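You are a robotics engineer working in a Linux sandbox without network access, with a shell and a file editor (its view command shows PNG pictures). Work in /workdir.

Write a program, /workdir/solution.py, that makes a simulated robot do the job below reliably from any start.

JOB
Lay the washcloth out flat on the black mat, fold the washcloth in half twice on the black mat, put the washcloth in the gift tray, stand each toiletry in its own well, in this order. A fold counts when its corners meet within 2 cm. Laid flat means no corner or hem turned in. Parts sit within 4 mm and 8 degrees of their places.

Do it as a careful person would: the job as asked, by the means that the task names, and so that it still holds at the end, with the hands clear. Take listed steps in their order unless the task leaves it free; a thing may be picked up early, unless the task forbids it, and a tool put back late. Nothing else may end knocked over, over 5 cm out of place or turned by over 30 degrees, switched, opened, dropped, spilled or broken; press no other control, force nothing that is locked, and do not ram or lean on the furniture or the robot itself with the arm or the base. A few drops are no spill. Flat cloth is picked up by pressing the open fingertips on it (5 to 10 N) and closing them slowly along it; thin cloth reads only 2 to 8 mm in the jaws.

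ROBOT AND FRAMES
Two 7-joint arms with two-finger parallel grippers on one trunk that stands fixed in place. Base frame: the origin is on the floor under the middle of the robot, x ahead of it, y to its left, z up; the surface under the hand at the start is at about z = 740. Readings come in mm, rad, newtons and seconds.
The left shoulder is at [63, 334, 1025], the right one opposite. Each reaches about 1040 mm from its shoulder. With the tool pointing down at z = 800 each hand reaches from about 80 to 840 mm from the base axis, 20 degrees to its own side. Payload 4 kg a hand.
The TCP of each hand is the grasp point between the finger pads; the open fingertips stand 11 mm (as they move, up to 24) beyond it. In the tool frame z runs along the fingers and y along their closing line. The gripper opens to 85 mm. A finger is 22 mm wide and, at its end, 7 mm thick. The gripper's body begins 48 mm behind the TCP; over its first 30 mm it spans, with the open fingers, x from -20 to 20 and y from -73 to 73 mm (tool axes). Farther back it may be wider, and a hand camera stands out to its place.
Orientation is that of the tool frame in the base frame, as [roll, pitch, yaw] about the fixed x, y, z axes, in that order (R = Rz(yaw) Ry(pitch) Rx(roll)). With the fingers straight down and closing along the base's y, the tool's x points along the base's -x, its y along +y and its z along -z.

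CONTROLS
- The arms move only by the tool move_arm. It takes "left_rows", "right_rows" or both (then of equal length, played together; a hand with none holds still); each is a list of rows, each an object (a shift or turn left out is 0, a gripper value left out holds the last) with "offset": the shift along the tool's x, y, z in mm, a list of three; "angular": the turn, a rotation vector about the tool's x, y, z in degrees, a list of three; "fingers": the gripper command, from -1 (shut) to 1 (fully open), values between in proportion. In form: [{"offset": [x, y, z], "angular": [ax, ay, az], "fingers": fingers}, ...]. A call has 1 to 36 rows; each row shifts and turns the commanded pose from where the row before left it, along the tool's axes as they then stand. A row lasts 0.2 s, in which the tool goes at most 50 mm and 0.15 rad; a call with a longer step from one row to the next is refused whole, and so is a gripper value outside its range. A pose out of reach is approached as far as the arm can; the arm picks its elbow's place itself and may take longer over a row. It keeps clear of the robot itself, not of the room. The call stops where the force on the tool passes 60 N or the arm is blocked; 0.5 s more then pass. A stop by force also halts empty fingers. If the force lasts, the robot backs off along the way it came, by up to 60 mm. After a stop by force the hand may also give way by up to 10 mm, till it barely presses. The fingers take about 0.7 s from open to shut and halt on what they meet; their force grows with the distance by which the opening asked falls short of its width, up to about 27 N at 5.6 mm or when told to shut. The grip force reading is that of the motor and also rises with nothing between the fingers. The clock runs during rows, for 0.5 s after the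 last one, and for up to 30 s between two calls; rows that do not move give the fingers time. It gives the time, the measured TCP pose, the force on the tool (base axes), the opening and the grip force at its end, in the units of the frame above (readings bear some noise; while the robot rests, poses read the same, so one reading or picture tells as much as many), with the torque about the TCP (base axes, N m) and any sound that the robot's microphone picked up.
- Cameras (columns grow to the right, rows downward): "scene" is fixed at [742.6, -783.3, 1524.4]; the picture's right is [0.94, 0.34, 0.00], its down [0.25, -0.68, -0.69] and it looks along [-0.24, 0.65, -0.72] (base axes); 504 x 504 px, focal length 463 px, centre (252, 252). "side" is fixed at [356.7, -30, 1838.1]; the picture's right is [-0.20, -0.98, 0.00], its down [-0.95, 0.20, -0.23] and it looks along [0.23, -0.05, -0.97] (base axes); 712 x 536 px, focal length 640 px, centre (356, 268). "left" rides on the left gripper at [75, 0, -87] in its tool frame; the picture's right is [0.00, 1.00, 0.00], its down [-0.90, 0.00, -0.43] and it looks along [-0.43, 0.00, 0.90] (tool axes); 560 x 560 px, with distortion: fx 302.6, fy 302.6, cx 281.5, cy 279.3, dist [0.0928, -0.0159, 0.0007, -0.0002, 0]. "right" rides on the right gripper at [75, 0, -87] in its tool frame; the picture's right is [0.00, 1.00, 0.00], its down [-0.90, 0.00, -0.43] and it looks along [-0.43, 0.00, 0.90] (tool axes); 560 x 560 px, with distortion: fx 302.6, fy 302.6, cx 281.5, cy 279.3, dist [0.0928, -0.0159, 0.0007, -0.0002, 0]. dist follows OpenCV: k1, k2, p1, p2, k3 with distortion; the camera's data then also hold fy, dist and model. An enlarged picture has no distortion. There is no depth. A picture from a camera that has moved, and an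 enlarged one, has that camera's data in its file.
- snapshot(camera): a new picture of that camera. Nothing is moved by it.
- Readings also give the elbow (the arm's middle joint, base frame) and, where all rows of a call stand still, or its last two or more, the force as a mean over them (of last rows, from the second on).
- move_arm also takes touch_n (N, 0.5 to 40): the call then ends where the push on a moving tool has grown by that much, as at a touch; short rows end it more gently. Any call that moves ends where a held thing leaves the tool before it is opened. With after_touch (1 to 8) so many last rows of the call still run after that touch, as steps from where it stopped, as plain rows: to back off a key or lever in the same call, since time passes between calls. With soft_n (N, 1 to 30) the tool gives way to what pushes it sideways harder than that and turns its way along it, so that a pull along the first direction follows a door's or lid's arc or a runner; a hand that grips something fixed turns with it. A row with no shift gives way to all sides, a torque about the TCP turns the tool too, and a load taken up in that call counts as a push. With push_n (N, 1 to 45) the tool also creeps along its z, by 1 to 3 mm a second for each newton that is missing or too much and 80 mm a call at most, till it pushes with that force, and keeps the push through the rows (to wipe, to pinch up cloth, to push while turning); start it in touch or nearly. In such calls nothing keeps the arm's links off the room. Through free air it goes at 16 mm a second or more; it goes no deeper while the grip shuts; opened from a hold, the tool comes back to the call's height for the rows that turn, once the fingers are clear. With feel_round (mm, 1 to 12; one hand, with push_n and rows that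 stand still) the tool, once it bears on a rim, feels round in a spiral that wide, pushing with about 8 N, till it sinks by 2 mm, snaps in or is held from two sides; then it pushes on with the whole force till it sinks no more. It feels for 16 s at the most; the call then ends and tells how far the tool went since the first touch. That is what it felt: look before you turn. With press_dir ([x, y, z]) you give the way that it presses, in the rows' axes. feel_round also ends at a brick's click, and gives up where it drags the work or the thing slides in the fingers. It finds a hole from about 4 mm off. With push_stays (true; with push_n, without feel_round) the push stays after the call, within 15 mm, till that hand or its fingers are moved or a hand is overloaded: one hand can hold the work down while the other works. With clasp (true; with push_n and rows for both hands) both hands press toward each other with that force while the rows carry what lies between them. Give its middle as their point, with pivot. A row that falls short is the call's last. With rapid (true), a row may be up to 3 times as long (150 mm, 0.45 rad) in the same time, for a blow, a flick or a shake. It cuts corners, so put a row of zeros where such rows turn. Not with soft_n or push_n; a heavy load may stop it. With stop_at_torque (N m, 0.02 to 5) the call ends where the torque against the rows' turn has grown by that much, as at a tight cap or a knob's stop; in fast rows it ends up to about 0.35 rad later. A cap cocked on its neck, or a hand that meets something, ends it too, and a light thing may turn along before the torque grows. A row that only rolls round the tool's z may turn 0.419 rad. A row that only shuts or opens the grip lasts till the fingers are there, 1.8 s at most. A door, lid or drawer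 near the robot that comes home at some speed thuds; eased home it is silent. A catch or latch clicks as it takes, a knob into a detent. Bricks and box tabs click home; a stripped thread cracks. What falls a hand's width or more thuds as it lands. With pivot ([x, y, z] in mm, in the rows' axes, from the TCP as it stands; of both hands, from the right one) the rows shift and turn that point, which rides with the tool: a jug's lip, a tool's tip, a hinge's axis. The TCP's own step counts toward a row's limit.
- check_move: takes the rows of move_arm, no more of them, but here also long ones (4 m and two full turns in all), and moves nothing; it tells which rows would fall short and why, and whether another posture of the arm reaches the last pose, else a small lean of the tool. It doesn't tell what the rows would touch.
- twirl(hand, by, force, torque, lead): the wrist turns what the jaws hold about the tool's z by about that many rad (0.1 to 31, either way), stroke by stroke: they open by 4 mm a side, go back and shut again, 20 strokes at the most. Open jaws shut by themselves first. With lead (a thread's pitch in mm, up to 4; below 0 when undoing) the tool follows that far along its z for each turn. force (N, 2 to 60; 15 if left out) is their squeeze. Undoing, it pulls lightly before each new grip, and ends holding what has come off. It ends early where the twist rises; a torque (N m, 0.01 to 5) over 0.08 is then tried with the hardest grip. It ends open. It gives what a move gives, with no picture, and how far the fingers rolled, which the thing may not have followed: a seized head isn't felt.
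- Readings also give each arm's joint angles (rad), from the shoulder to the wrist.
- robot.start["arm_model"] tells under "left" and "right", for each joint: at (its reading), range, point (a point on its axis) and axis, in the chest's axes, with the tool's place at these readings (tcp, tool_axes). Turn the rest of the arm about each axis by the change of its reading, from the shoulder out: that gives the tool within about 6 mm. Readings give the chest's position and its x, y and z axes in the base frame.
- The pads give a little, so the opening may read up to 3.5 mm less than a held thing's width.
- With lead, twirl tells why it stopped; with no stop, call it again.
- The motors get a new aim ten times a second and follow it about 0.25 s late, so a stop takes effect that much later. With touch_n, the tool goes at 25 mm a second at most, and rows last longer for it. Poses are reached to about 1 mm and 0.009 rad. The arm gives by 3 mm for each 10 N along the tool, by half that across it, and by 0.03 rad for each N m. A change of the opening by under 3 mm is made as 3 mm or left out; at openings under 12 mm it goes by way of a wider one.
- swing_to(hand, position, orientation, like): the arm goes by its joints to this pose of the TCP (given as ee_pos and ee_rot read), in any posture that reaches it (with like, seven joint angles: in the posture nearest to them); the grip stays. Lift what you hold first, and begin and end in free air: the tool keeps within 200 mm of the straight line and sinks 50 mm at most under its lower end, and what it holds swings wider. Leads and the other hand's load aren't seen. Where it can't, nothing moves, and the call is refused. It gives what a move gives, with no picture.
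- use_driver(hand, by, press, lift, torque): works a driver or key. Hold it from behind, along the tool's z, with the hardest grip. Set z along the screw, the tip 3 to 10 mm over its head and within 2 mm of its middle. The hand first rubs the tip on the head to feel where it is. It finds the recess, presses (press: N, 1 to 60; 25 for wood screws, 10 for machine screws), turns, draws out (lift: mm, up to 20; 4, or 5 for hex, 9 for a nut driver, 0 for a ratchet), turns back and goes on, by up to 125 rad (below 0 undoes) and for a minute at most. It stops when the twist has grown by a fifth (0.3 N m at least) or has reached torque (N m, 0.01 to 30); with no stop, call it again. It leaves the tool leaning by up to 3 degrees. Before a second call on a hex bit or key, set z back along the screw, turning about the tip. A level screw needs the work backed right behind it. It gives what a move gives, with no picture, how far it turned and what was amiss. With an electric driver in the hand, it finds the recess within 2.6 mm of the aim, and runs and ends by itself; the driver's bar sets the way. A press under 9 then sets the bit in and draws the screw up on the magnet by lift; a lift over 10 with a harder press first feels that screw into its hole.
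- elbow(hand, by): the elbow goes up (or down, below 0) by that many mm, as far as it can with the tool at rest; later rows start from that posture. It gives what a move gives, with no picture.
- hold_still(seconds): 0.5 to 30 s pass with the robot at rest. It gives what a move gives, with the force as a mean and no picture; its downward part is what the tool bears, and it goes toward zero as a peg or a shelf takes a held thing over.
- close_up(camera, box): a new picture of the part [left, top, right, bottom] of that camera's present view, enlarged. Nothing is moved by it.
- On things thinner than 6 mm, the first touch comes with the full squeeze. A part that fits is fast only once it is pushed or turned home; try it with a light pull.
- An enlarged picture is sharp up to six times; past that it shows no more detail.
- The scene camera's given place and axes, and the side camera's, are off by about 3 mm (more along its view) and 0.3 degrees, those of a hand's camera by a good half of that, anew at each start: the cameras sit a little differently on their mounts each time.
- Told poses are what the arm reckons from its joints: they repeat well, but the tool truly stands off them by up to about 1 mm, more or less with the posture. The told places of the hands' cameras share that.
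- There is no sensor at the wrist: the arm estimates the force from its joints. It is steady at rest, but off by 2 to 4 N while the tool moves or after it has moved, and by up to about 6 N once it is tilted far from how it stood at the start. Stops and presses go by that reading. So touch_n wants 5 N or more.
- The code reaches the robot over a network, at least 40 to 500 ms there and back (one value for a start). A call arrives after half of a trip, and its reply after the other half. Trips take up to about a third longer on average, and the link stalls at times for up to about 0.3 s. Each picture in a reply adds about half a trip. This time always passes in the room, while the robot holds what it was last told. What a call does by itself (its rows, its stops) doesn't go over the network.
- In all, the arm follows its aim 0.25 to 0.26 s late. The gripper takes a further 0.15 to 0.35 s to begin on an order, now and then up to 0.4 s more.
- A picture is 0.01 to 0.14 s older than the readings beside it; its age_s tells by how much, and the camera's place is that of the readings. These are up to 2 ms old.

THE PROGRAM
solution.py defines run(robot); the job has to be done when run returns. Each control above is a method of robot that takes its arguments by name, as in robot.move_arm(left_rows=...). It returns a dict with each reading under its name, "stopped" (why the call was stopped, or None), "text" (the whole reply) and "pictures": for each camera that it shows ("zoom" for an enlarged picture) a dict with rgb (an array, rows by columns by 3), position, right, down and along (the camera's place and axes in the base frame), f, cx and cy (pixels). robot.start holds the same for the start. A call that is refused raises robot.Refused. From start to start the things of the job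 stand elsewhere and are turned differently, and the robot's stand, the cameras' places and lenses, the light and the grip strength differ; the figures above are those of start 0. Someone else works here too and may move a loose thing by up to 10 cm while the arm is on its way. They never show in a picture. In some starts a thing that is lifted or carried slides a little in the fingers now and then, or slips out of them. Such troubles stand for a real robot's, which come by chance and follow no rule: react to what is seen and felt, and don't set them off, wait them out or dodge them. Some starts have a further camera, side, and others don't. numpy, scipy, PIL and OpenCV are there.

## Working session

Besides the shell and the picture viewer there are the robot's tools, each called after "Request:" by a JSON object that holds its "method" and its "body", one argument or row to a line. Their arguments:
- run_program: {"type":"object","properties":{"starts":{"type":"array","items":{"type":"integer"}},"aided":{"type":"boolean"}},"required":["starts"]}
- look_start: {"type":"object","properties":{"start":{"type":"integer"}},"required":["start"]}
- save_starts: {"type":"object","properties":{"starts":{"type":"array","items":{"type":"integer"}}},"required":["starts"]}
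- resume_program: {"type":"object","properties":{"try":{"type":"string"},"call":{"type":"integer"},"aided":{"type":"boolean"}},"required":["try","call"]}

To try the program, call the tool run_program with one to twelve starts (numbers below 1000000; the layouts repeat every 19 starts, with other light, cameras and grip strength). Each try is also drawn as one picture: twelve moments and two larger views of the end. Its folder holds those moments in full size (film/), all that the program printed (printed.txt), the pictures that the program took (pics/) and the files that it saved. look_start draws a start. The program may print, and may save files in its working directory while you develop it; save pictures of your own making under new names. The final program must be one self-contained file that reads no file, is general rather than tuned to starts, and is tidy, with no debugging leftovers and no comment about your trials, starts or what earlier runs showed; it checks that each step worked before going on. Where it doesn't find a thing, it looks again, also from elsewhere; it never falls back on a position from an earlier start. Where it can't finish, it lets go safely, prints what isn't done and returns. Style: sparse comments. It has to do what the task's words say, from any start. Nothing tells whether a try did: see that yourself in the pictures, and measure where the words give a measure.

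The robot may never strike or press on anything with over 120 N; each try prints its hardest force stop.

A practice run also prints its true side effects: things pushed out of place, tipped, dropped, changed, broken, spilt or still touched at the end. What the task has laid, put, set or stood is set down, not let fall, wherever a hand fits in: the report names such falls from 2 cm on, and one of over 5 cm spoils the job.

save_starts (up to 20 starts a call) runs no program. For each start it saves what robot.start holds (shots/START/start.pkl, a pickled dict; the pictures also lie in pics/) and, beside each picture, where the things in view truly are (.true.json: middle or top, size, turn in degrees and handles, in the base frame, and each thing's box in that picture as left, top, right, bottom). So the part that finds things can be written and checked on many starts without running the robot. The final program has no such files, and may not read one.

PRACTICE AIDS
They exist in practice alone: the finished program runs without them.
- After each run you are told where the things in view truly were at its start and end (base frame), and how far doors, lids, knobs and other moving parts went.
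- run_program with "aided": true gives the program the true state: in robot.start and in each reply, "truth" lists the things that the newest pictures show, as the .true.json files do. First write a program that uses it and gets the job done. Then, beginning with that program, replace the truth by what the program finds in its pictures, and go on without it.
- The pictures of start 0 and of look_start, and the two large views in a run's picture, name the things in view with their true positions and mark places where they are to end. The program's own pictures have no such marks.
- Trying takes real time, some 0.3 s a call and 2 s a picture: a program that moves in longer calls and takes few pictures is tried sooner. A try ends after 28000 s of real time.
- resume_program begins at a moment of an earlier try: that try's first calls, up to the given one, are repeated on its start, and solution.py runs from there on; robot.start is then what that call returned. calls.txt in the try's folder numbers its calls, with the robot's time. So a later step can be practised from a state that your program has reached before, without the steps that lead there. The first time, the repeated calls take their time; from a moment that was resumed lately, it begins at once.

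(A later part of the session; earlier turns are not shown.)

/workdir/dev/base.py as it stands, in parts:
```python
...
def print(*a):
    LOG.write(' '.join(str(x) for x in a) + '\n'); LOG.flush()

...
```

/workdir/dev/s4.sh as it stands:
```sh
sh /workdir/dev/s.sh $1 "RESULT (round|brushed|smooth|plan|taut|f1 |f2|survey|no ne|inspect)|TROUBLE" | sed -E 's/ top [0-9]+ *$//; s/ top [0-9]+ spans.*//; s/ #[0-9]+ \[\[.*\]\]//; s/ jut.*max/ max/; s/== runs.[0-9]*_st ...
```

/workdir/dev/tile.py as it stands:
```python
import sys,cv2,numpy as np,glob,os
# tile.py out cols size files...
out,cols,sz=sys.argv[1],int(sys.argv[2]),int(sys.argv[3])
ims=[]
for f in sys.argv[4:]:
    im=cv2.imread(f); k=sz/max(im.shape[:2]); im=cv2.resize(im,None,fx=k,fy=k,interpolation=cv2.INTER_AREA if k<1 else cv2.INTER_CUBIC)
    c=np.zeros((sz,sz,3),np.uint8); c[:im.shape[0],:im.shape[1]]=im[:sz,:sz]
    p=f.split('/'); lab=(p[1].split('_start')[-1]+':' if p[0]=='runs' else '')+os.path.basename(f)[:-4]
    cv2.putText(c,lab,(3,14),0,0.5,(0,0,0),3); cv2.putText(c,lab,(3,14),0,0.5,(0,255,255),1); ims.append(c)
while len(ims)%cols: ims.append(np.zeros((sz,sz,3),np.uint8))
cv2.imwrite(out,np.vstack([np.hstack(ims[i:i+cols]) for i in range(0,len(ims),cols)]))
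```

View /workdir/dev/v.png

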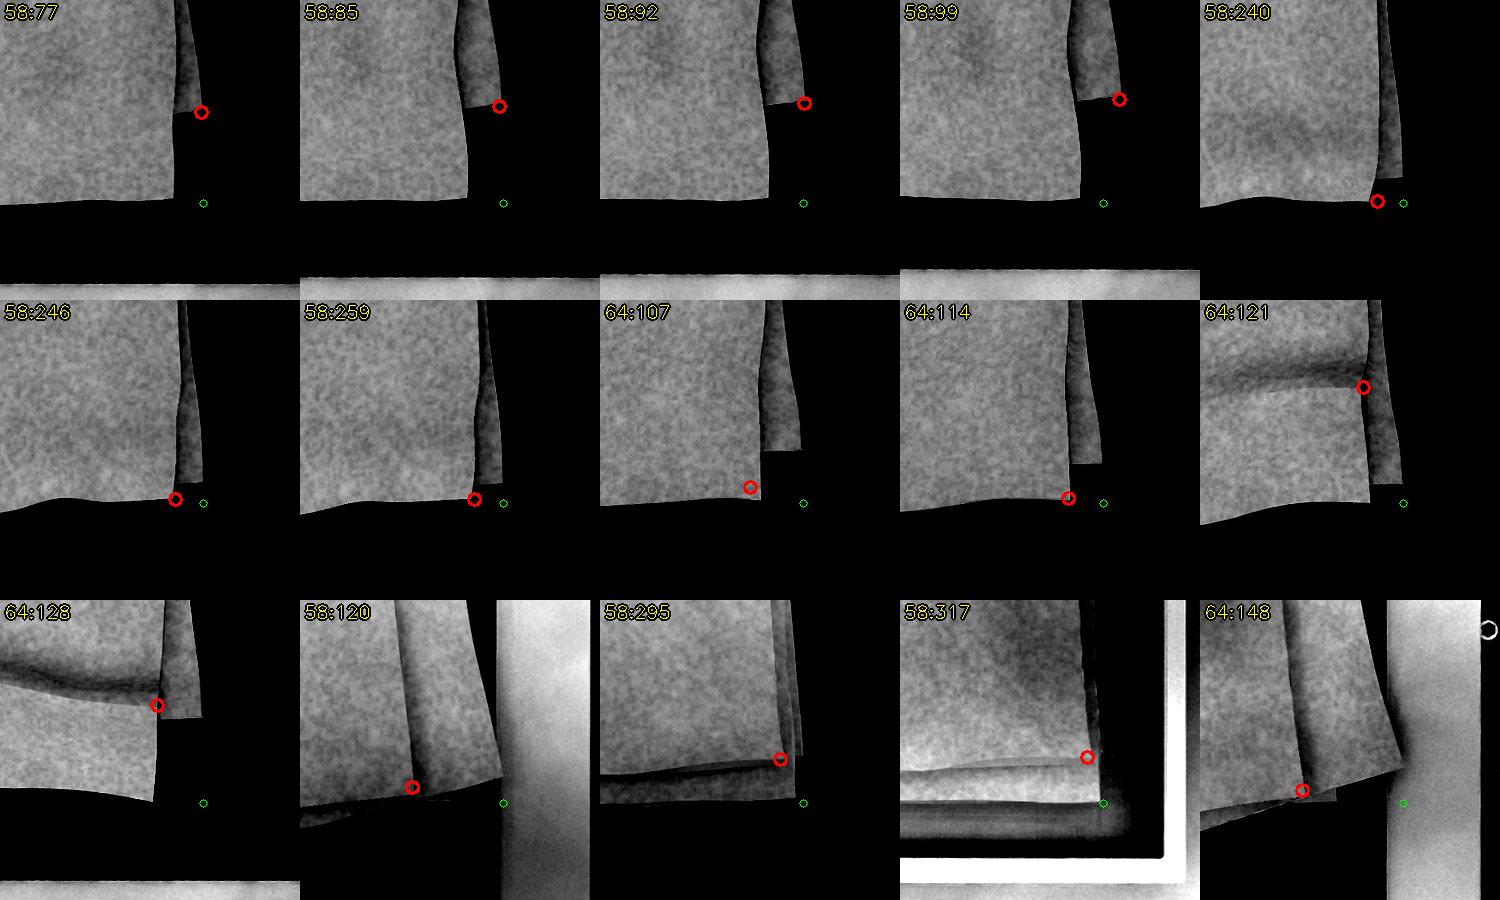

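```bash
cd /workdir && ls -d runs/0[23]*_start* | sed 's/_start.*//' | uniq -c | tr '\n' ' '; echo; for r in 028 030 031 032; do for d in runs/${r}_start*; do [ -f $d/log.txt ] && echo "$(basename $d) $(grep -E 'RESULT (f1raw|f1 |f2|pinched|stroke)' $d/log.txt | sed -E 's/RESULT //; s/ #[0-9]+//; s/ top [0-9]+ *//; s/ max [0-9]+//; s/f2 left seen/L/; s/f2 right seen/TRAY/; s/ jut /j/; s/ lag /l/; s/stroke.*/S/; s/\],\[/ /g; s/[][]//g' | tr '\n' '|')"; done; done
```

```text
      1 runs/020       8 runs/021       1 runs/022       6 runs/023       8 runs/024      12 runs/025      12 runs/026       8 runs/027       8 runs/028      12 runs/029       1 runs/030      10 runs/031       8 runs/032      12 runs/033 
028_start1 f1raw 7,4,16 -8,14,8|f1 7,4,16 -8,14,8|L 22j13l1 5,4,5 3,23,9 6,14,16|S|L 16j-7l-3 4,3,5 2,17,10 4,2,17|S|L 17j2l-3 5,4,5 4,22,9 5,7,16|pinched 5,5,5 3,23,9 3,9,16|TRAY 23j11l0 2,9,4 -2,25,8 0,14,15|f1raw 4,4,11 0,14,5|f1 2,5,11 0,14,5|L 17j0l6 -1,3,6 9,14,15 6,-1,15|S|L 18j0l6 0,3,6 10,13,14 7,-2,15|S|L 17j-2l0 0,3,6 10,11,14 7,-3,14|pinched 0,4,6 10,11,15 5,-7,15|TRAY 21j-11l5 -3,4,6 5,10,15 -6,-11,14|f1raw 2,5,8 -1,15,11|f1 0,4,7 -1,15,11|L 24j8l2 0,4,6 9,15,13 8,4,18|S|L 16j0l2 -2,2,6 6,8,13 5,-3,18|pinched -1,4,6 7,11,14 5,-1,18|TRAY 17j3l2 -3,4,7 7,14,14 2,0,20|
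028_start13 f1raw 7,7,19 0,11,10|f1 7,7,19 0,11,10|L 17j3l1 3,6,7 6,13,14 7,2,19|S|L 14j-1l-1 4,6,7 5,10,13 6,-2,19|pinched 4,6,8 6,10,14 6,-4,20|TRAY 13j0l3 0,6,5 1,13,11 -1,1,17|
028_start15 f1raw 11,6,11 3,12,0|f1 3,4,6 -1,13,2|L 13j-1l4 2,4,6 7,6,11 0,-6,17|pinched 2,4,5 7,5,11 2,-10,18|TRAY 13j-7l3 -1,3,6 1,1,12 -2,-11,19|
028_start16 f1raw 0,2,17 3,10,9|f1 0,2,17 3,10,9|L 19j0l1 -3,2,9 11,16,15 8,1,19|f1raw 2,6,5 5,14,12|f1 2,6,5 0,11,13|L 15j1l2 2,3,5 3,12,11 2,-1,17|S|L 14j-2l2 4,2,5 4,11,11 2,-3,17|pinched 4,2,5 3,9,10 1,-5,16|TRAY 13j-8l6 0,-9,5 -4,4,8 -7,-9,15|
028_start2 f1raw -8,2,11 -5,7,5|f1 -4,5,9 -2,8,4|L 18j7l-1 -5,5,5 -3,9,10 0,0,17|S|L 14j-3l-1 -4,2,5 -3,3,11 0,-9,18|pinched -4,2,5 -2,4,11 1,-10,18|TRAY 11j-6l3 -7,-1,5 -5,3,10 -3,-8,17|
028_start3 f1raw 10,1,16 8,6,0|f1 5,2,15 0,10,3|L 18j-12l0 1,3,7 5,5,13 -1,-9,16|S|L 20j-6l2 4,6,7 10,14,12 0,-3,14|S|L 19j-3l2 4,6,7 11,15,12 3,0,15|f1raw 5,3,16 10,10,1|f1 3,1,19 0,10,4|L 20j-15l2 0,1,15 8,6,15 -1,-10,17|S|L 20j-3l0 2,9,9 11,17,12 2,0,13|f1raw 44,-4,30 75,26,22|f1 0,3,17 -4,10,8|L 16j-5l1 -5,4,12 -3,6,18 0,-10,22|S|L 15j-1l-1 -3,4,11 -1,9,16 3,-7,23|pinched -3,4,11 0,8,17 4,-11,24|TRAY 19j-9l-1 -6,4,11 -2,10,17 1,-10,23|f1raw -6,4,15 -11,14,8|f1 -6,4,15 -7,12,7|L 22j-9l0 -6,4,7 -12,9,12 -4,-11,20|S|L 19j-3l0 -6,5,6 -13,13,10 -6,-5,19|f1raw 5,6,5 3,15,24|f1 3,5,6 -5,16,21|L 15j0l-3 2,5,5 -2,9,11 3,-5,22|pinched 2,4,5 -2,8,10 2,-6,22|TRAY 15j0l3 -1,6,5 -4,14,11 -3,-2,24|
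028_start4 f1raw 3,3,21 2,12,11|f1 3,3,21 2,12,11|L 19j3l2 -3,3,5 6,16,12 6,3,17|S|L 14j-1l7 -3,3,5 5,12,11 4,-1,17|pinched -3,3,5 5,11,12 3,-3,18|TRAY 16j-1l4 -5,6,5 2,18,10 -2,1,16|
028_start8 f1raw 11,7,7 8,11,8|f1 6,3,7 0,11,8|L 20j5l5 4,4,5 8,11,12 1,-2,15|S|L 14j-7l1 6,2,7 10,6,12 3,-8,15|S|L 15j0l6 6,3,6 11,9,12 4,-5,15|pinched 6,3,6 12,8,11 4,-7,14|TRAY 12j-9l2 2,-2,6 6,4,12 -1,-9,14|
031_start15 f1raw 5,4,11 -11,12,6|f1 -1,6,6 -6,11,7|L 17j7l-2 -1,4,5 -1,17,14 5,8,18|S|L 16j-1l-5 -1,4,5 -2,17,14 4,3,18|pinched -2,3,5 -3,16,14 3,4,18|TRAY 20j7l0 -3,6,5 -5,22,12 -3,10,17|f1raw -1,4,9 -2,13,3|f1 -2,5,12 -2,13,3|L 14j5l4 -3,4,5 0,12,9 1,3,16|S|L 10j0l1 -2,2,6 1,6,10 1,-2,17|pinched -2,2,6 1,7,10 1,-2,17|TRAY 14j3l3 -2,8,5 -1,15,11 -2,4,17|
031_start37 f1raw -6,2,13 -3,13,11|f1 -5,5,13 -3,13,11|L 19j-7l2 -5,2,5 3,9,13 1,-9,18|S|L 19j-1l3 -5,4,5 3,14,13 3,-3,19|f1raw -4,3,7 -2,13,2|f1 0,8,7 -3,13,2|L 18j7l6 0,5,5 6,13,9 6,4,16|S|L 13j0l2 1,3,6 7,8,10 7,-3,17|pinched 1,4,6 7,9,10 8,-3,17|TRAY 18j2l3 -1,8,5 8,13,11 9,1,17|
031_start38 f1raw -2,4,15 -3,11,12|f1 -2,4,15 -3,11,12|L 21j8l0 -4,3,5 3,21,8 4,10,16|S|L 14j-2l6 -4,2,5 1,16,9 1,2,17|pinched -4,2,5 1,16,9 1,2,17|TRAY 19j7l1 -7,2,4 -5,20,8 -3,7,16|f1raw 8,4,9 3,14,1|f1 4,5,7 3,14,1|L 18j10l4 3,6,6 11,12,14 2,4,16|S|L 10j-1l1 3,4,6 12,5,15 4,-4,17|pinched 3,4,6 12,6,15 4,-5,18|TRAY 10j-5l3 1,3,6 6,5,14 0,-6,17|
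031_start42 f1raw 3,2,21 3,11,10|f1 1,6,15 -1,11,10|L 17j2l7 -1,5,5 7,13,13 4,1,17|S|L 14j-1l0 -1,5,5 6,11,13 6,-1,18|pinched -1,5,5 6,10,13 4,-2,18|TRAY 14j-5l4 -5,3,5 1,11,12 -2,-2,17|
031_start43 f1raw 4,4,18 -1,12,9|f1 -3,5,14 -1,12,9|L 19j3l1 -4,4,5 5,17,12 5,5,18|f1raw 14,5,9 -2,10,3|f1 6,5,9 -2,10,3|L 16j-1l0 4,6,5 2,12,12 1,0,16|pinched 4,6,5 2,12,12 0,0,16|TRAY 17j3l7 0,6,6 -5,17,11 -7,6,16|
031_start44 f1raw -4,1,15 0,11,11|f1 -4,1,15 0,11,11|L 16j0l7 -5,2,5 5,12,12 2,-1,17|pinched -5,3,5 3,11,12 1,-3,17|TRAY 15j1l5 -8,0,4 -4,16,10 -8,2,16|
031_start45 f1raw 49,-2,23 18,20,43|f1 0,3,17 0,10,7|L 21j7l0 -3,4,7 9,21,14 6,9,18|S|L 16j-2l1 -3,-2,8 7,14,15 4,3,19|pinched -3,-2,8 7,13,15 3,0,19|TRAY 13j-4l4 -4,-6,7 2,9,14 -5,-3,17|
031_start47 f1raw -1,1,20 0,11,12|f1 -1,1,20 0,11,12|L 18j4l0 -4,2,6 2,15,11 3,4,19|S|L 11j-1l2 -4,1,6 2,11,11 2,-1,19|pinched -4,1,7 1,9,12 0,-4,19|TRAY 13j-4l3 -4,0,5 -3,10,10 -7,-3,17|
031_start48 f1raw 1,5,13 -5,15,9|f1 -4,5,10 -5,15,9|L 17j4l0 -5,4,5 -2,15,12 2,5,18|S|L 13j-2l6 -6,3,5 -4,12,11 -1,0,18|pinched -6,2,5 -3,10,12 -3,-5,18|TRAY 12j-5l5 -8,2,5 -8,7,10 -10,-6,17|
031_start8 f1raw 9,6,10 -4,11,6|f1 5,4,10 -2,8,4|L 12j0l-1 3,4,4 1,4,10 4,-6,17|pinched 3,4,4 1,4,10 4,-6,17|TRAY 10j-7l5 0,0,6 -6,0,10 -5,-9,18|
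032_start15 f1raw 1,3,14 2,11,7|f1 0,3,13 2,11,7|L 17j1l5 -2,2,6 9,12,10 1,-4,17|S|L 14j-1l3 -1,2,7 8,9,10 3,-6,18|pinched -1,2,7 8,8,10 3,-5,18|TRAY 16j-2l5 -1,4,6 6,15,12 0,-1,18|
032_start30 f1raw 8,0,21 -4,12,10|f1 -1,2,18 -4,12,10|L 16j3l0 -5,2,6 3,14,15 5,3,19|S|L 13j-1l6 -5,2,6 1,10,14 2,0,18|pinched -5,2,7 1,10,14 2,-2,19|TRAY 15j0l1 -8,1,6 -3,15,12 -3,2,17|
032_start38 f1raw 0,4,17 -4,11,9|f1 0,4,17 -4,11,9|L 17j5l-1 -3,4,5 -1,15,11 0,3,17|S|L 13j0l0 -3,3,5 -1,11,11 0,-2,18|pinched -3,4,5 -1,11,11 0,-3,18|TRAY 13j-2l7 -6,4,5 -7,11,11 -7,-4,17|
032_start39 f1raw 0,6,17 -7,13,8|f1 0,6,17 -7,10,9|L 24j13l-1 -2,6,5 2,23,8 5,13,16|S|L 15j0l0 -3,2,5 0,17,10 3,4,17|pinched -3,3,5 0,18,9 2,6,17|TRAY 25j14l5 -4,8,4 -4,25,8 -2,16,16|S|TRAY 19j8l-2 -4,8,4 -3,25,7 -1,14,15|S|TRAY 19j9l-2 -5,8,4 -3,24,7 -1,15,15|S|TRAY 15j4l2 -4,8,4 -4,24,7 -1,14,15|
032_start40 f1raw 0,5,15 6,14,3|f1 0,5,15 2,7,5|L 17j0l2 -2,6,8 7,12,13 1,-4,18|pinched -2,5,8 6,9,14 0,-8,18|TRAY 16j-8l3 -5,3,7 1,8,13 -5,-10,17|S|TRAY 16j-8l3 -5,4,7 2,8,14 -5,-9,18|S|TRAY 16j-8l3 -5,4,7 2,7,14 -5,-9,18|S|TRAY 16j-9l3 -4,4,7 2,7,14 -5,-10,18|
032_start49 f1raw -1,2,17 4,10,12|f1 -1,2,17 0,9,13|L 18j2l0 -3,1,5 7,14,11 5,0,17|pinched -3,1,5 6,12,12 4,-2,17|TRAY 13j-8l3 -5,-8,5 0,6,11 -4,-9,17|S|TRAY 13j-7l3 -4,-8,5 -1,5,11 -4,-9,17|S|TRAY 13j-6l4 -4,-8,5 -1,6,11 -5,-8,17|
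032_start51 f1raw 6,4,19 3,11,7|f1 -1,4,14 3,11,7|L 19j1l9 -3,3,5 6,14,13 4,0,18|S|L 17j0l8 -3,2,5 7,12,13 5,-3,18|pinched -3,2,6 7,10,14 3,-7,18|TRAY 27j-25l10 -7,0,5 0,9,13 -5,-10,16|S|TRAY 28j-26l12 -6,-1,5 1,9,12 -5,-10,16|S|f1raw 5,4,9 -3,13,15|f1 3,6,7 -9,12,16|L 18j0l0 4,4,4 5,11,10 8,-6,20|pinched 4,4,4 5,11,10 8,-6,20|TRAY 18j-17l5 1,6,6 4,12,11 4,-4,21|S|TRAY 20j-18l7 2,5,5 5,12,11 5,-4,21|S|f1raw 10,7,12 5,8,-1|f1 6,4,14 5,8,-1|L 14j4l4 2,5,6 12,12,7 2,1,12|S|L 12j-2l2 3,5,6 13,9,7 5,-4,12|pinched 3,5,7 13,10,7 6,-2,13|TRAY 19j-16l10 3,7,8 12,14,9 5,1,14|S|TRAY 16j6l11 4,7,8 12,14,8 6,2,14|S|TRAY 14j2l1 4,7,7 12,14,8 6,2,14|
032_start52 f1raw 1,2,22 -3,9,11|f1 -6,2,18 -3,9,11|L 19j-1l1 -9,0,6 2,12,13 2,-3,18|f1raw -2,1,7 -20,12,-4|f1 -2,4,8 -12,8,-3|L 23j7l-6 -4,4,6 -11,16,17 6,4,17|S|L 20j-2l0 -6,2,6 -19,10,18 -5,-3,18|S|L 23j0l4 -10,2,4 -25,9,18 -11,-4,17|S|L 24j-1l8 -12,1,3 -29,7,16 -16,-6,16|f1raw 6,-2,6 0,12,9|f1 -2,2,5 3,3,9|L 16j-6l3 -1,0,6 3,3,12 -5,-14,20|S|L 15j-1l0 -2,0,6 4,6,13 -1,-10,22|pinched -2,0,6 4,5,13 -1,-11,22|TRAY 13j-5l4 -3,1,5 -2,4,13 -7,-11,21|
```

```bash
cd /workdir && cat dev/e27.py dev/s3.sh dev/s.sh; cat dev/sub.py; for d in runs/033_start*; do python3 - $d <<'EOF'
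import sys,glob,os
d=sys.argv[1]
c=[l.split() for l in open(d+'/calls.txt')]
r=sorted(glob.glob(d+'/pics/*_left.png'))[-1]; n=int(os.path.basename(r)[:3])
print(d[-2:],'calls after the cloth went in:',len(c)-n)
EOF
done
```

```text
# ---------------------------------------------------------------- the job

def run(robot):
    rig = Rig(robot)
    packer = Packer(rig)
    folder = Folder(rig, packer)
    undone = ['folding the washcloth and putting it in the tray', 'standing the toiletries in their wells']
    try:
        folder.find_mat()
        folder.park('left')
        packer.tray = Tray(*folder.spot(0, -(MAT[1] + TRAY[1]) / 2, 0)[:2], folder.mat.yaw)
        packer.find_tray()
        packer.calibrate()
        if not folder.pack():
            print('Not done: the corners of the folded washcloth are more than 2 cm apart.')
        undone.pop(0)
        packer.pack()
    except Trouble as trouble:
        print(f'Not done: {"; ".join(undone)} ({trouble}).')
    rig.rise(HANDS, SAFE_Z)

_bear = Packer.bear; _DROP = {}
def bear(self, name, poses, **o):
    import sys
    rig = self.rig
    rng = _DROP.setdefault('rng', np.random.default_rng(int(rig.state['t'] * 10)))
    p, R = rig.pose(HAND)
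    if name not in _DROP and len(poses) == 1 and norm((poses[0][0] - p)[:2]) > 30 and sys._getframe(1).f_code.co_name == '<lambda>':
        if rng.random() < 0.4:
            _DROP[name] = 1
            s = rng.uniform(0.1, 0.95); q = p + (poses[0][0] - p) * s
            rig.go(HAND, q, step=18)
            rig.go(HAND, q, turn(R[:, 1], rng.choice([-1, 1]) * rng.uniform(12, 30)) @ R)
            rig.fingers([HAND], 80); rig.call('hold_still', seconds=1); log('RESULT DROPPED', name, truth(rig, name) and (self.tray.local(np.array(truth(rig, name)['centre'])), truth(rig, name)['tilt']))
            raise Trouble('test drop')
    return _bear(self, name, poses, **o)
Packer.bear = bear
cd /workdir; for d in $(ls -dv runs/$1_start${2:-*}); do echo; echo "== $d"; awk '/RESULT survey/{f=1} f' $d/log.txt | grep -E "RESULT (DROP|inspect|plan|coax|felt|depth|survey)|TROUBLE" | grep -v "test drop" | sed -E 's/RESULT //; s/TROUBLE the /!/; s/ q 0.00 0.00//; s/\.[0-9]+//g; s/, /,/g; s/^depth (....).*/in-\1/; s/ (bottle|stick|jar|carton)//; s/^survey ([0-9]).*/sv\1/; s/inspect/I/; s/is no longer where it was seen/gone/; s/tilt /t/g; s/ q 0 0//; s/ err \[-?[0-2],-?[0-2],-?[0-2]\]//' | tr '\n' '|' | cut -c1-${3:-1500}; done; date
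cd /workdir; for d in $(ls -dv runs/$1_start*); do echo "== $d"; grep -E "${2:-PARAM|RESULT|TROUBLE}" $d/log.txt | sed -E "s/RESULT //; s/'//g; s/(round[0-9]+ #[0-9]+ open 0\.[0-8][0-9]).*/\1/" | awk '/^round.* open 0\.[0-8][0-9]$/{printf "%s%s ", $2, "="$4; next} {print}' | cut -c1-190; done; date
def sub(f, a, b):
    s = open(f).read(); assert s.count(a) >= 1, (f, a); open(f, 'w').write(s.replace(a, b))
def cut(f, a, b, new):
    s = open(f).read(); i = s.index(a); j = s.index(b, i) if b else len(s); open(f, 'w').write(s[:i] + new + s[j:])
A,B,C,D,E,F,G=['/workdir/src/'+n for n in ('a_motion.py','b_clothvis.py','c_trayvis.py','d_itemvis.py','e_cloth.py','f_items.py','z_run.py')]
53 calls after the cloth went in: 142
54 calls after the cloth went in: 69
55 calls after the cloth went in: 79
56 calls after the cloth went in: 78
57 calls after the cloth went in: 79
58 calls after the cloth went in: 49
59 calls after the cloth went in: 80
60 calls after the cloth went in: 79
61 calls after the cloth went in: 80
62 calls after the cloth went in: 79
63 calls after the cloth went in: 80
64 calls after the cloth went in: 64
```

```bash
cd /workdir && cat src/d_itemvis.py
```

```text
# ---------------------------------------------------------------- seeing the toiletries

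# Hue and its tolerance in degrees, and the least strength, in the plane of `chroma`.
COLOURS = {'gold': (-78, 25, 0.3), 'orange': (-31, 21, 0.22), 'blue': (136, 25, 0.11),
           'purple': (66, 22, 0.14), 'green': (-144, 25, 0.14)}
# The parts from the foot up: colour, radius or half sides, bottom, top.
PARTS = {'toner bottle': (('blue', 16, 0, 72), ('gold', 10.3, 72, 90)),
         'cream jar': (('white', 21, 0, 28), ('gold', 20.3, 28, 40)),
         'soap carton': (('green', (12, 24), 0, 50),),
         'serum bottle': (('orange', 12.5, 0, 52), ('gold', 7.5, 52, 76)),
         'balm stick': (('purple', 9, 0, 41), ('gold', 8.7, 41, 62))}


class Colours(dict):
    """For each colour, how much each pixel of a view has it, from 0 to 1; under 'white', the log brightness."""

    def __init__(self, view, cast):
        super().__init__()
        self.view = view
        rgb = cv2.GaussianBlur(view.rgb.astype(np.float32), (0, 0), 0.7)
        red, blue = chroma(rgb)
        red, blue = red - cast[0], blue - cast[1]
        hue, strength = np.degrees(np.arctan2(blue, red)), np.hypot(red, blue)
        hue += 12 * np.clip((rgb[..., 0] - 180) / 75, 0, 1) * (blue < -0.3)  # bright orange pales toward yellow
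        for name, (wanted, tolerance, least) in COLOURS.items():
            self[name] = (np.clip((tolerance - np.abs(wrap(hue - wanted))) / 8 + 0.5, 0, 1)
                          * np.clip((strength / least - 1) * 1.7 + 0.5, 0, 1)).astype(np.float32)
        self['white'] = np.log(rgb[..., 1] + 10)
        self['gold'][self.glare(rgb)] = 1

    def glare(self, rgb):
        """Small round patches where a cap mirrors a lamp."""
        bright = (rgb[..., 0] > max(215, 0.93 * rgb[..., 0].max())) & (rgb[..., 1] > 195)
        _, labels, stats, _ = cv2.connectedComponentsWithStats(np.uint8(bright), connectivity=4)
        extent = stats[:, 2:4].max(1)
        small = extent * (self.view.origin[2] - TABLE - 60) / self.view.focal[0] < 60
        return bright & (small & (stats[:, cv2.CC_STAT_AREA] > 0.25 * extent ** 2))[labels]


@functools.lru_cache(None)
def rims(size, low, high):
    return np.vstack([ring(size, z, pitch=3 if np.isscalar(size) else 99)[0] for z in (low, high)])


class Thing:
    """A toiletry: the middle of its foot, its axes with z from foot to top, and how much of it a well hides."""

    def __init__(self, name, foot, R, hidden=0.0):
        self.name, self.foot, self.R, self.hidden = name, foot, R, hidden
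        self.parts = [(colour, size, max(low, hidden), high) for colour, size, low, high in PARTS[name]]
        self.main = next(part for part in self.parts if part[0] != 'white')
        self.height = self.parts[-1][3]
        self.middle = self.point(self.height / 2)
        self.round = np.isscalar(self.main[1])
        self.size = np.r_[2 * np.broadcast_to(self.parts[0][1], 2), self.height]
        self.upright = R[2, 2] > 0.98
        self.score = self.quality = 0.0

    def point(self, height):
        return self.foot + self.R[:, 2] * height

    def moved(self, shift, rotation=np.eye(3)):
        """Shifted, and turned about its middle."""
        R = rotation @ self.R
        return Thing(self.name, self.middle + shift - R[:, 2] * self.height / 2, R, self.hidden)

    def resting(self, floor):
        return self.moved(UP * (floor - self.lowest()))

    def carried(self, before, after):
        """Where it is once the hand that holds it has gone from one pose to another."""
        rotation = after[1] @ before[1].T
        return Thing(self.name, after[0] + rotation @ (self.foot - before[0]), rotation @ self.R)

    def surface(self):
        rings = [ring(size, z, pitch=6)[0] for _, size, low, high in self.parts for z in np.linspace(low, high, 5)]
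        return self.foot + np.vstack(rings) @ self.R.T

    def lowest(self):
        return self.foot[2] + min(np.vstack([rims(*part[1:]) for part in self.parts]) @ self.R[2])

    def hulls(self, view):
        return [cv2.convexHull(view.project(self.foot + rims(*part[1:]) @ self.R.T).astype(np.float32))[:, 0]
                for part in self.parts]

    def match(self, colours):
        """How well the parts' outlines divide their colours from the rest of the picture, up to 1."""
        view = colours.view
        scale = view.focal[0] / max(60, (self.middle - view.origin) @ view.axes[2])
        offsets = np.maximum(vec(0.4, 0.9, 1.8, 3.5) * scale, vec(0.7, 1.2, 1.8, 2.5))
        total = 0.0
        for (colour, *_), hull in zip(self.parts, self.hulls(view)):
            sides = np.roll(hull, -1, 0) - hull
            lengths = np.linalg.norm(sides, axis=1) + 1e-6
            run = np.r_[0, np.cumsum(lengths)]
            marks = (np.arange(120) + 0.5) * run[-1] / 120
            k = np.searchsorted(run, marks) - 1
            along = sides[k] / lengths[k, None]
            points = hull[k] + along * (marks - run[k])[:, None]
            probes = np.float32(points + np.r_[-offsets, offsets][:, None, None] * along[:, ::-1] * (1, -1))
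            values = cv2.remap(colours[colour], probes[..., 0], probes[..., 1], cv2.INTER_LINEAR,
                               borderMode=cv2.BORDER_REPLICATE)
            steps = (values[:4] - values[4:]) * view.inside(points)
            total += np.minimum(2 * np.abs(steps[:2]), 0.3).mean() if colour == 'white' else steps.mean()
        return total / len(self.parts)

    def coverage(self, colours):
        """For each coloured part, how much more of its colour lies where it shows than just round it."""
        view = colours.view
        hulls = self.hulls(view)
        margin = int(np.ceil(3 * view.focal[0] / norm(self.middle - view.origin)))
        labels = np.zeros(view.rgb.shape[:2], np.uint8)
        from_top = (view.origin - self.point(self.parts[0][3])) @ self.R[:, 2] > 0
        for k in range(len(hulls))[::1 if from_top else -1]:
            cv2.fillConvexPoly(labels, np.int32(hulls[k] * 16), k + 1, shift=4)
        found = []
        for k, (colour, *_) in enumerate(self.parts):
            inside = labels == k + 1
            around = (cv2.dilate(np.uint8(inside), None, iterations=margin) > 0) & ~inside
            if colour != 'white':
                found.append(colours[colour][inside].mean() - colours[colour][around].mean() if around.any() else 0.0)
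        return found


def fit_thing(thing, sights, shifts, turns=(), step=4.0, finest=0.12):
    """Climbs to the pose that matches best, shifting along and turning about the given axes."""
    def score(candidate):
        return np.mean([candidate.match(colours) for colours in sights])

    def nudged(amounts):
        shift = sum((a * axis for a, axis in zip(amounts, shifts)), np.zeros(3))
        spin = sum((a * axis for a, axis in zip(amounts[len(shifts):], turns)), np.zeros(3))
        return thing.moved(shift, Rot.from_rotvec(spin / 28).as_matrix())

    turns = [axis for axis in turns if not (thing.round and abs(axis @ thing.R[:, 2]) > 0.95)]
    n = len(shifts) + len(turns)
    amounts = np.zeros(n)
    for size in (step, -step / 2):
        amounts = optimize.minimize(lambda v: -score(nudged(v)), amounts, method='Nelder-Mead', options={
            'initial_simplex': amounts + size * np.vstack([np.zeros(n), np.eye(n)]), 'xatol': finest, 'fatol': 1}).x
    best = nudged(amounts)
    best.score = score(best)
    best.quality = np.mean([best.coverage(colours) for colours in sights], 0).min()
    return best


def patches(colours, name):
    """The middles of the patches that have the main colour of this toiletry."""
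    colour = next(part[0] for part in PARTS[name] if part[0] != 'white')
    _, _, stats, middles = cv2.connectedComponentsWithStats(np.uint8(colours[colour] > 0.5))
    sizes = stats[:, cv2.CC_STAT_AREA] * ((colours.view.origin[2] - TABLE) / colours.view.focal[0]) ** 2
    return [middles[k] for k in np.argsort(-sizes) if k and 40 < sizes[k] < 12000][:16]


def attitudes(name):
    """The ways the toiletry can stand or lie."""
    yaws = [turn(UP, yaw) for yaw in range(0, 360, 15)]
    lying = [R @ turn((0, 1, 0), 90) for R in yaws]
    if np.isscalar(PARTS[name][0][1]):
        return [np.eye(3)] + lying + [turn((0, 1, 0), 180)] * (PARTS[name][0][0] == 'white')
    return yaws[:12] + lying[:12]


LEANS = [turn(UP, yaw) @ turn((0, 1, 0), tilt) for yaw in range(0, 360, 30) for tilt in (30, 60, 120)]


def search_thing(name, sights, ways, floors, turns=(UP,)):
    """Poses the toiletry may have, resting in one of `ways` at one of the heights `floors`, the best first."""
    guesses = []
    for R, floor in itertools.product(ways, floors):
        model = Thing(name, np.zeros(3), R).resting(floor)
        centre = model.point(np.mean(model.main[2:]))
        for colours in sights:
            if name not in colours:
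                colours[name] = patches(colours, name)
            for pixel in colours[name]:
                place = colours.view.on_plane(pixel, centre[2])
                behind = unit(at(place - colours.view.origin, 0)) * (14 if R[2, 2] < -0.5 else 0)
                thing = model.moved(place + behind - centre)
                guesses.append((np.mean([thing.match(c) for c in sights]), thing))
    guesses.sort(key=lambda guess: -guess[0])
    found = []
    for kind in (1, 0, -1):
        found += [fit_thing(thing, sights, np.eye(3)[:2 + (len(floors) > 1)], turns, finest=0.25)
                  for thing in [thing for _, thing in guesses if round(thing.R[2, 2]) == kind][:5]]
    log('SEARCH', name, *[(t.middle, t.R[2, 2], t.score, t.quality) for t in sorted(found, key=lambda t: -t.score)[:1]])  # DEV
    return sorted(filter(convincing, found), key=lambda thing: -thing.score)


def convincing(thing):
    return thing.quality > (0.64 if thing.main is thing.parts[-1] and thing.R[2, 2] > -0.5 else 0.35)


def read_label(carton, sights):
    """The carton's pose, turned so that the longer line of its print is the upper one."""
    view = max((colours.view for colours in sights), key=lambda v: abs(unit(v.origin - carton.middle) @ carton.R[:, 0]))
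    face = carton.middle + carton.R[:, 0] * np.sign((view.origin - carton.middle) @ carton.R[:, 0]) * carton.size[0] / 2
    steps = np.arange(-21.5, 21.6, 0.25)
    readings = []
    for quarter in (0, 90):
        turned = carton.moved(0, turn(carton.R[:, 0], quarter))
        light = view.sample(view.rgb[..., 1].astype(np.float32),
                            face + steps[:, None, None] * turned.R[:, 2] + steps[:, None] * turned.R[:, 1])
        light = ndimage.gaussian_filter(light, (1.5, 3)) + 1
        ink = np.maximum(0.98 - light / ndimage.grey_closing(light, (33, 1)), 0)
        bands = ndimage.uniform_filter1d(ink, 20, 0)
        upper, lower = max(zip(bands[72:], bands), key=lambda lines: min(line.sum() for line in lines))
        lengths = [(line > 0.4 * line[40:-40].mean()).sum() for line in (upper, lower)]
        readings.append((min(upper.sum(), lower.sum()), quarter + 180 * (lengths[0] < lengths[1])))
        log('LABEL', readings[-1], lengths)  # DEV
    return carton.moved(0, turn(carton.R[:, 0], max(readings)[1]))
```

```bash
cd /workdir && python3 dev/tile.py dev/v.png 9 166 $(ls runs/033_start53/pics/*.png | awk -F/ '{split($4,a,"_"); if (a[1]+0>=167) print}')
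```

```text
(no output)
```

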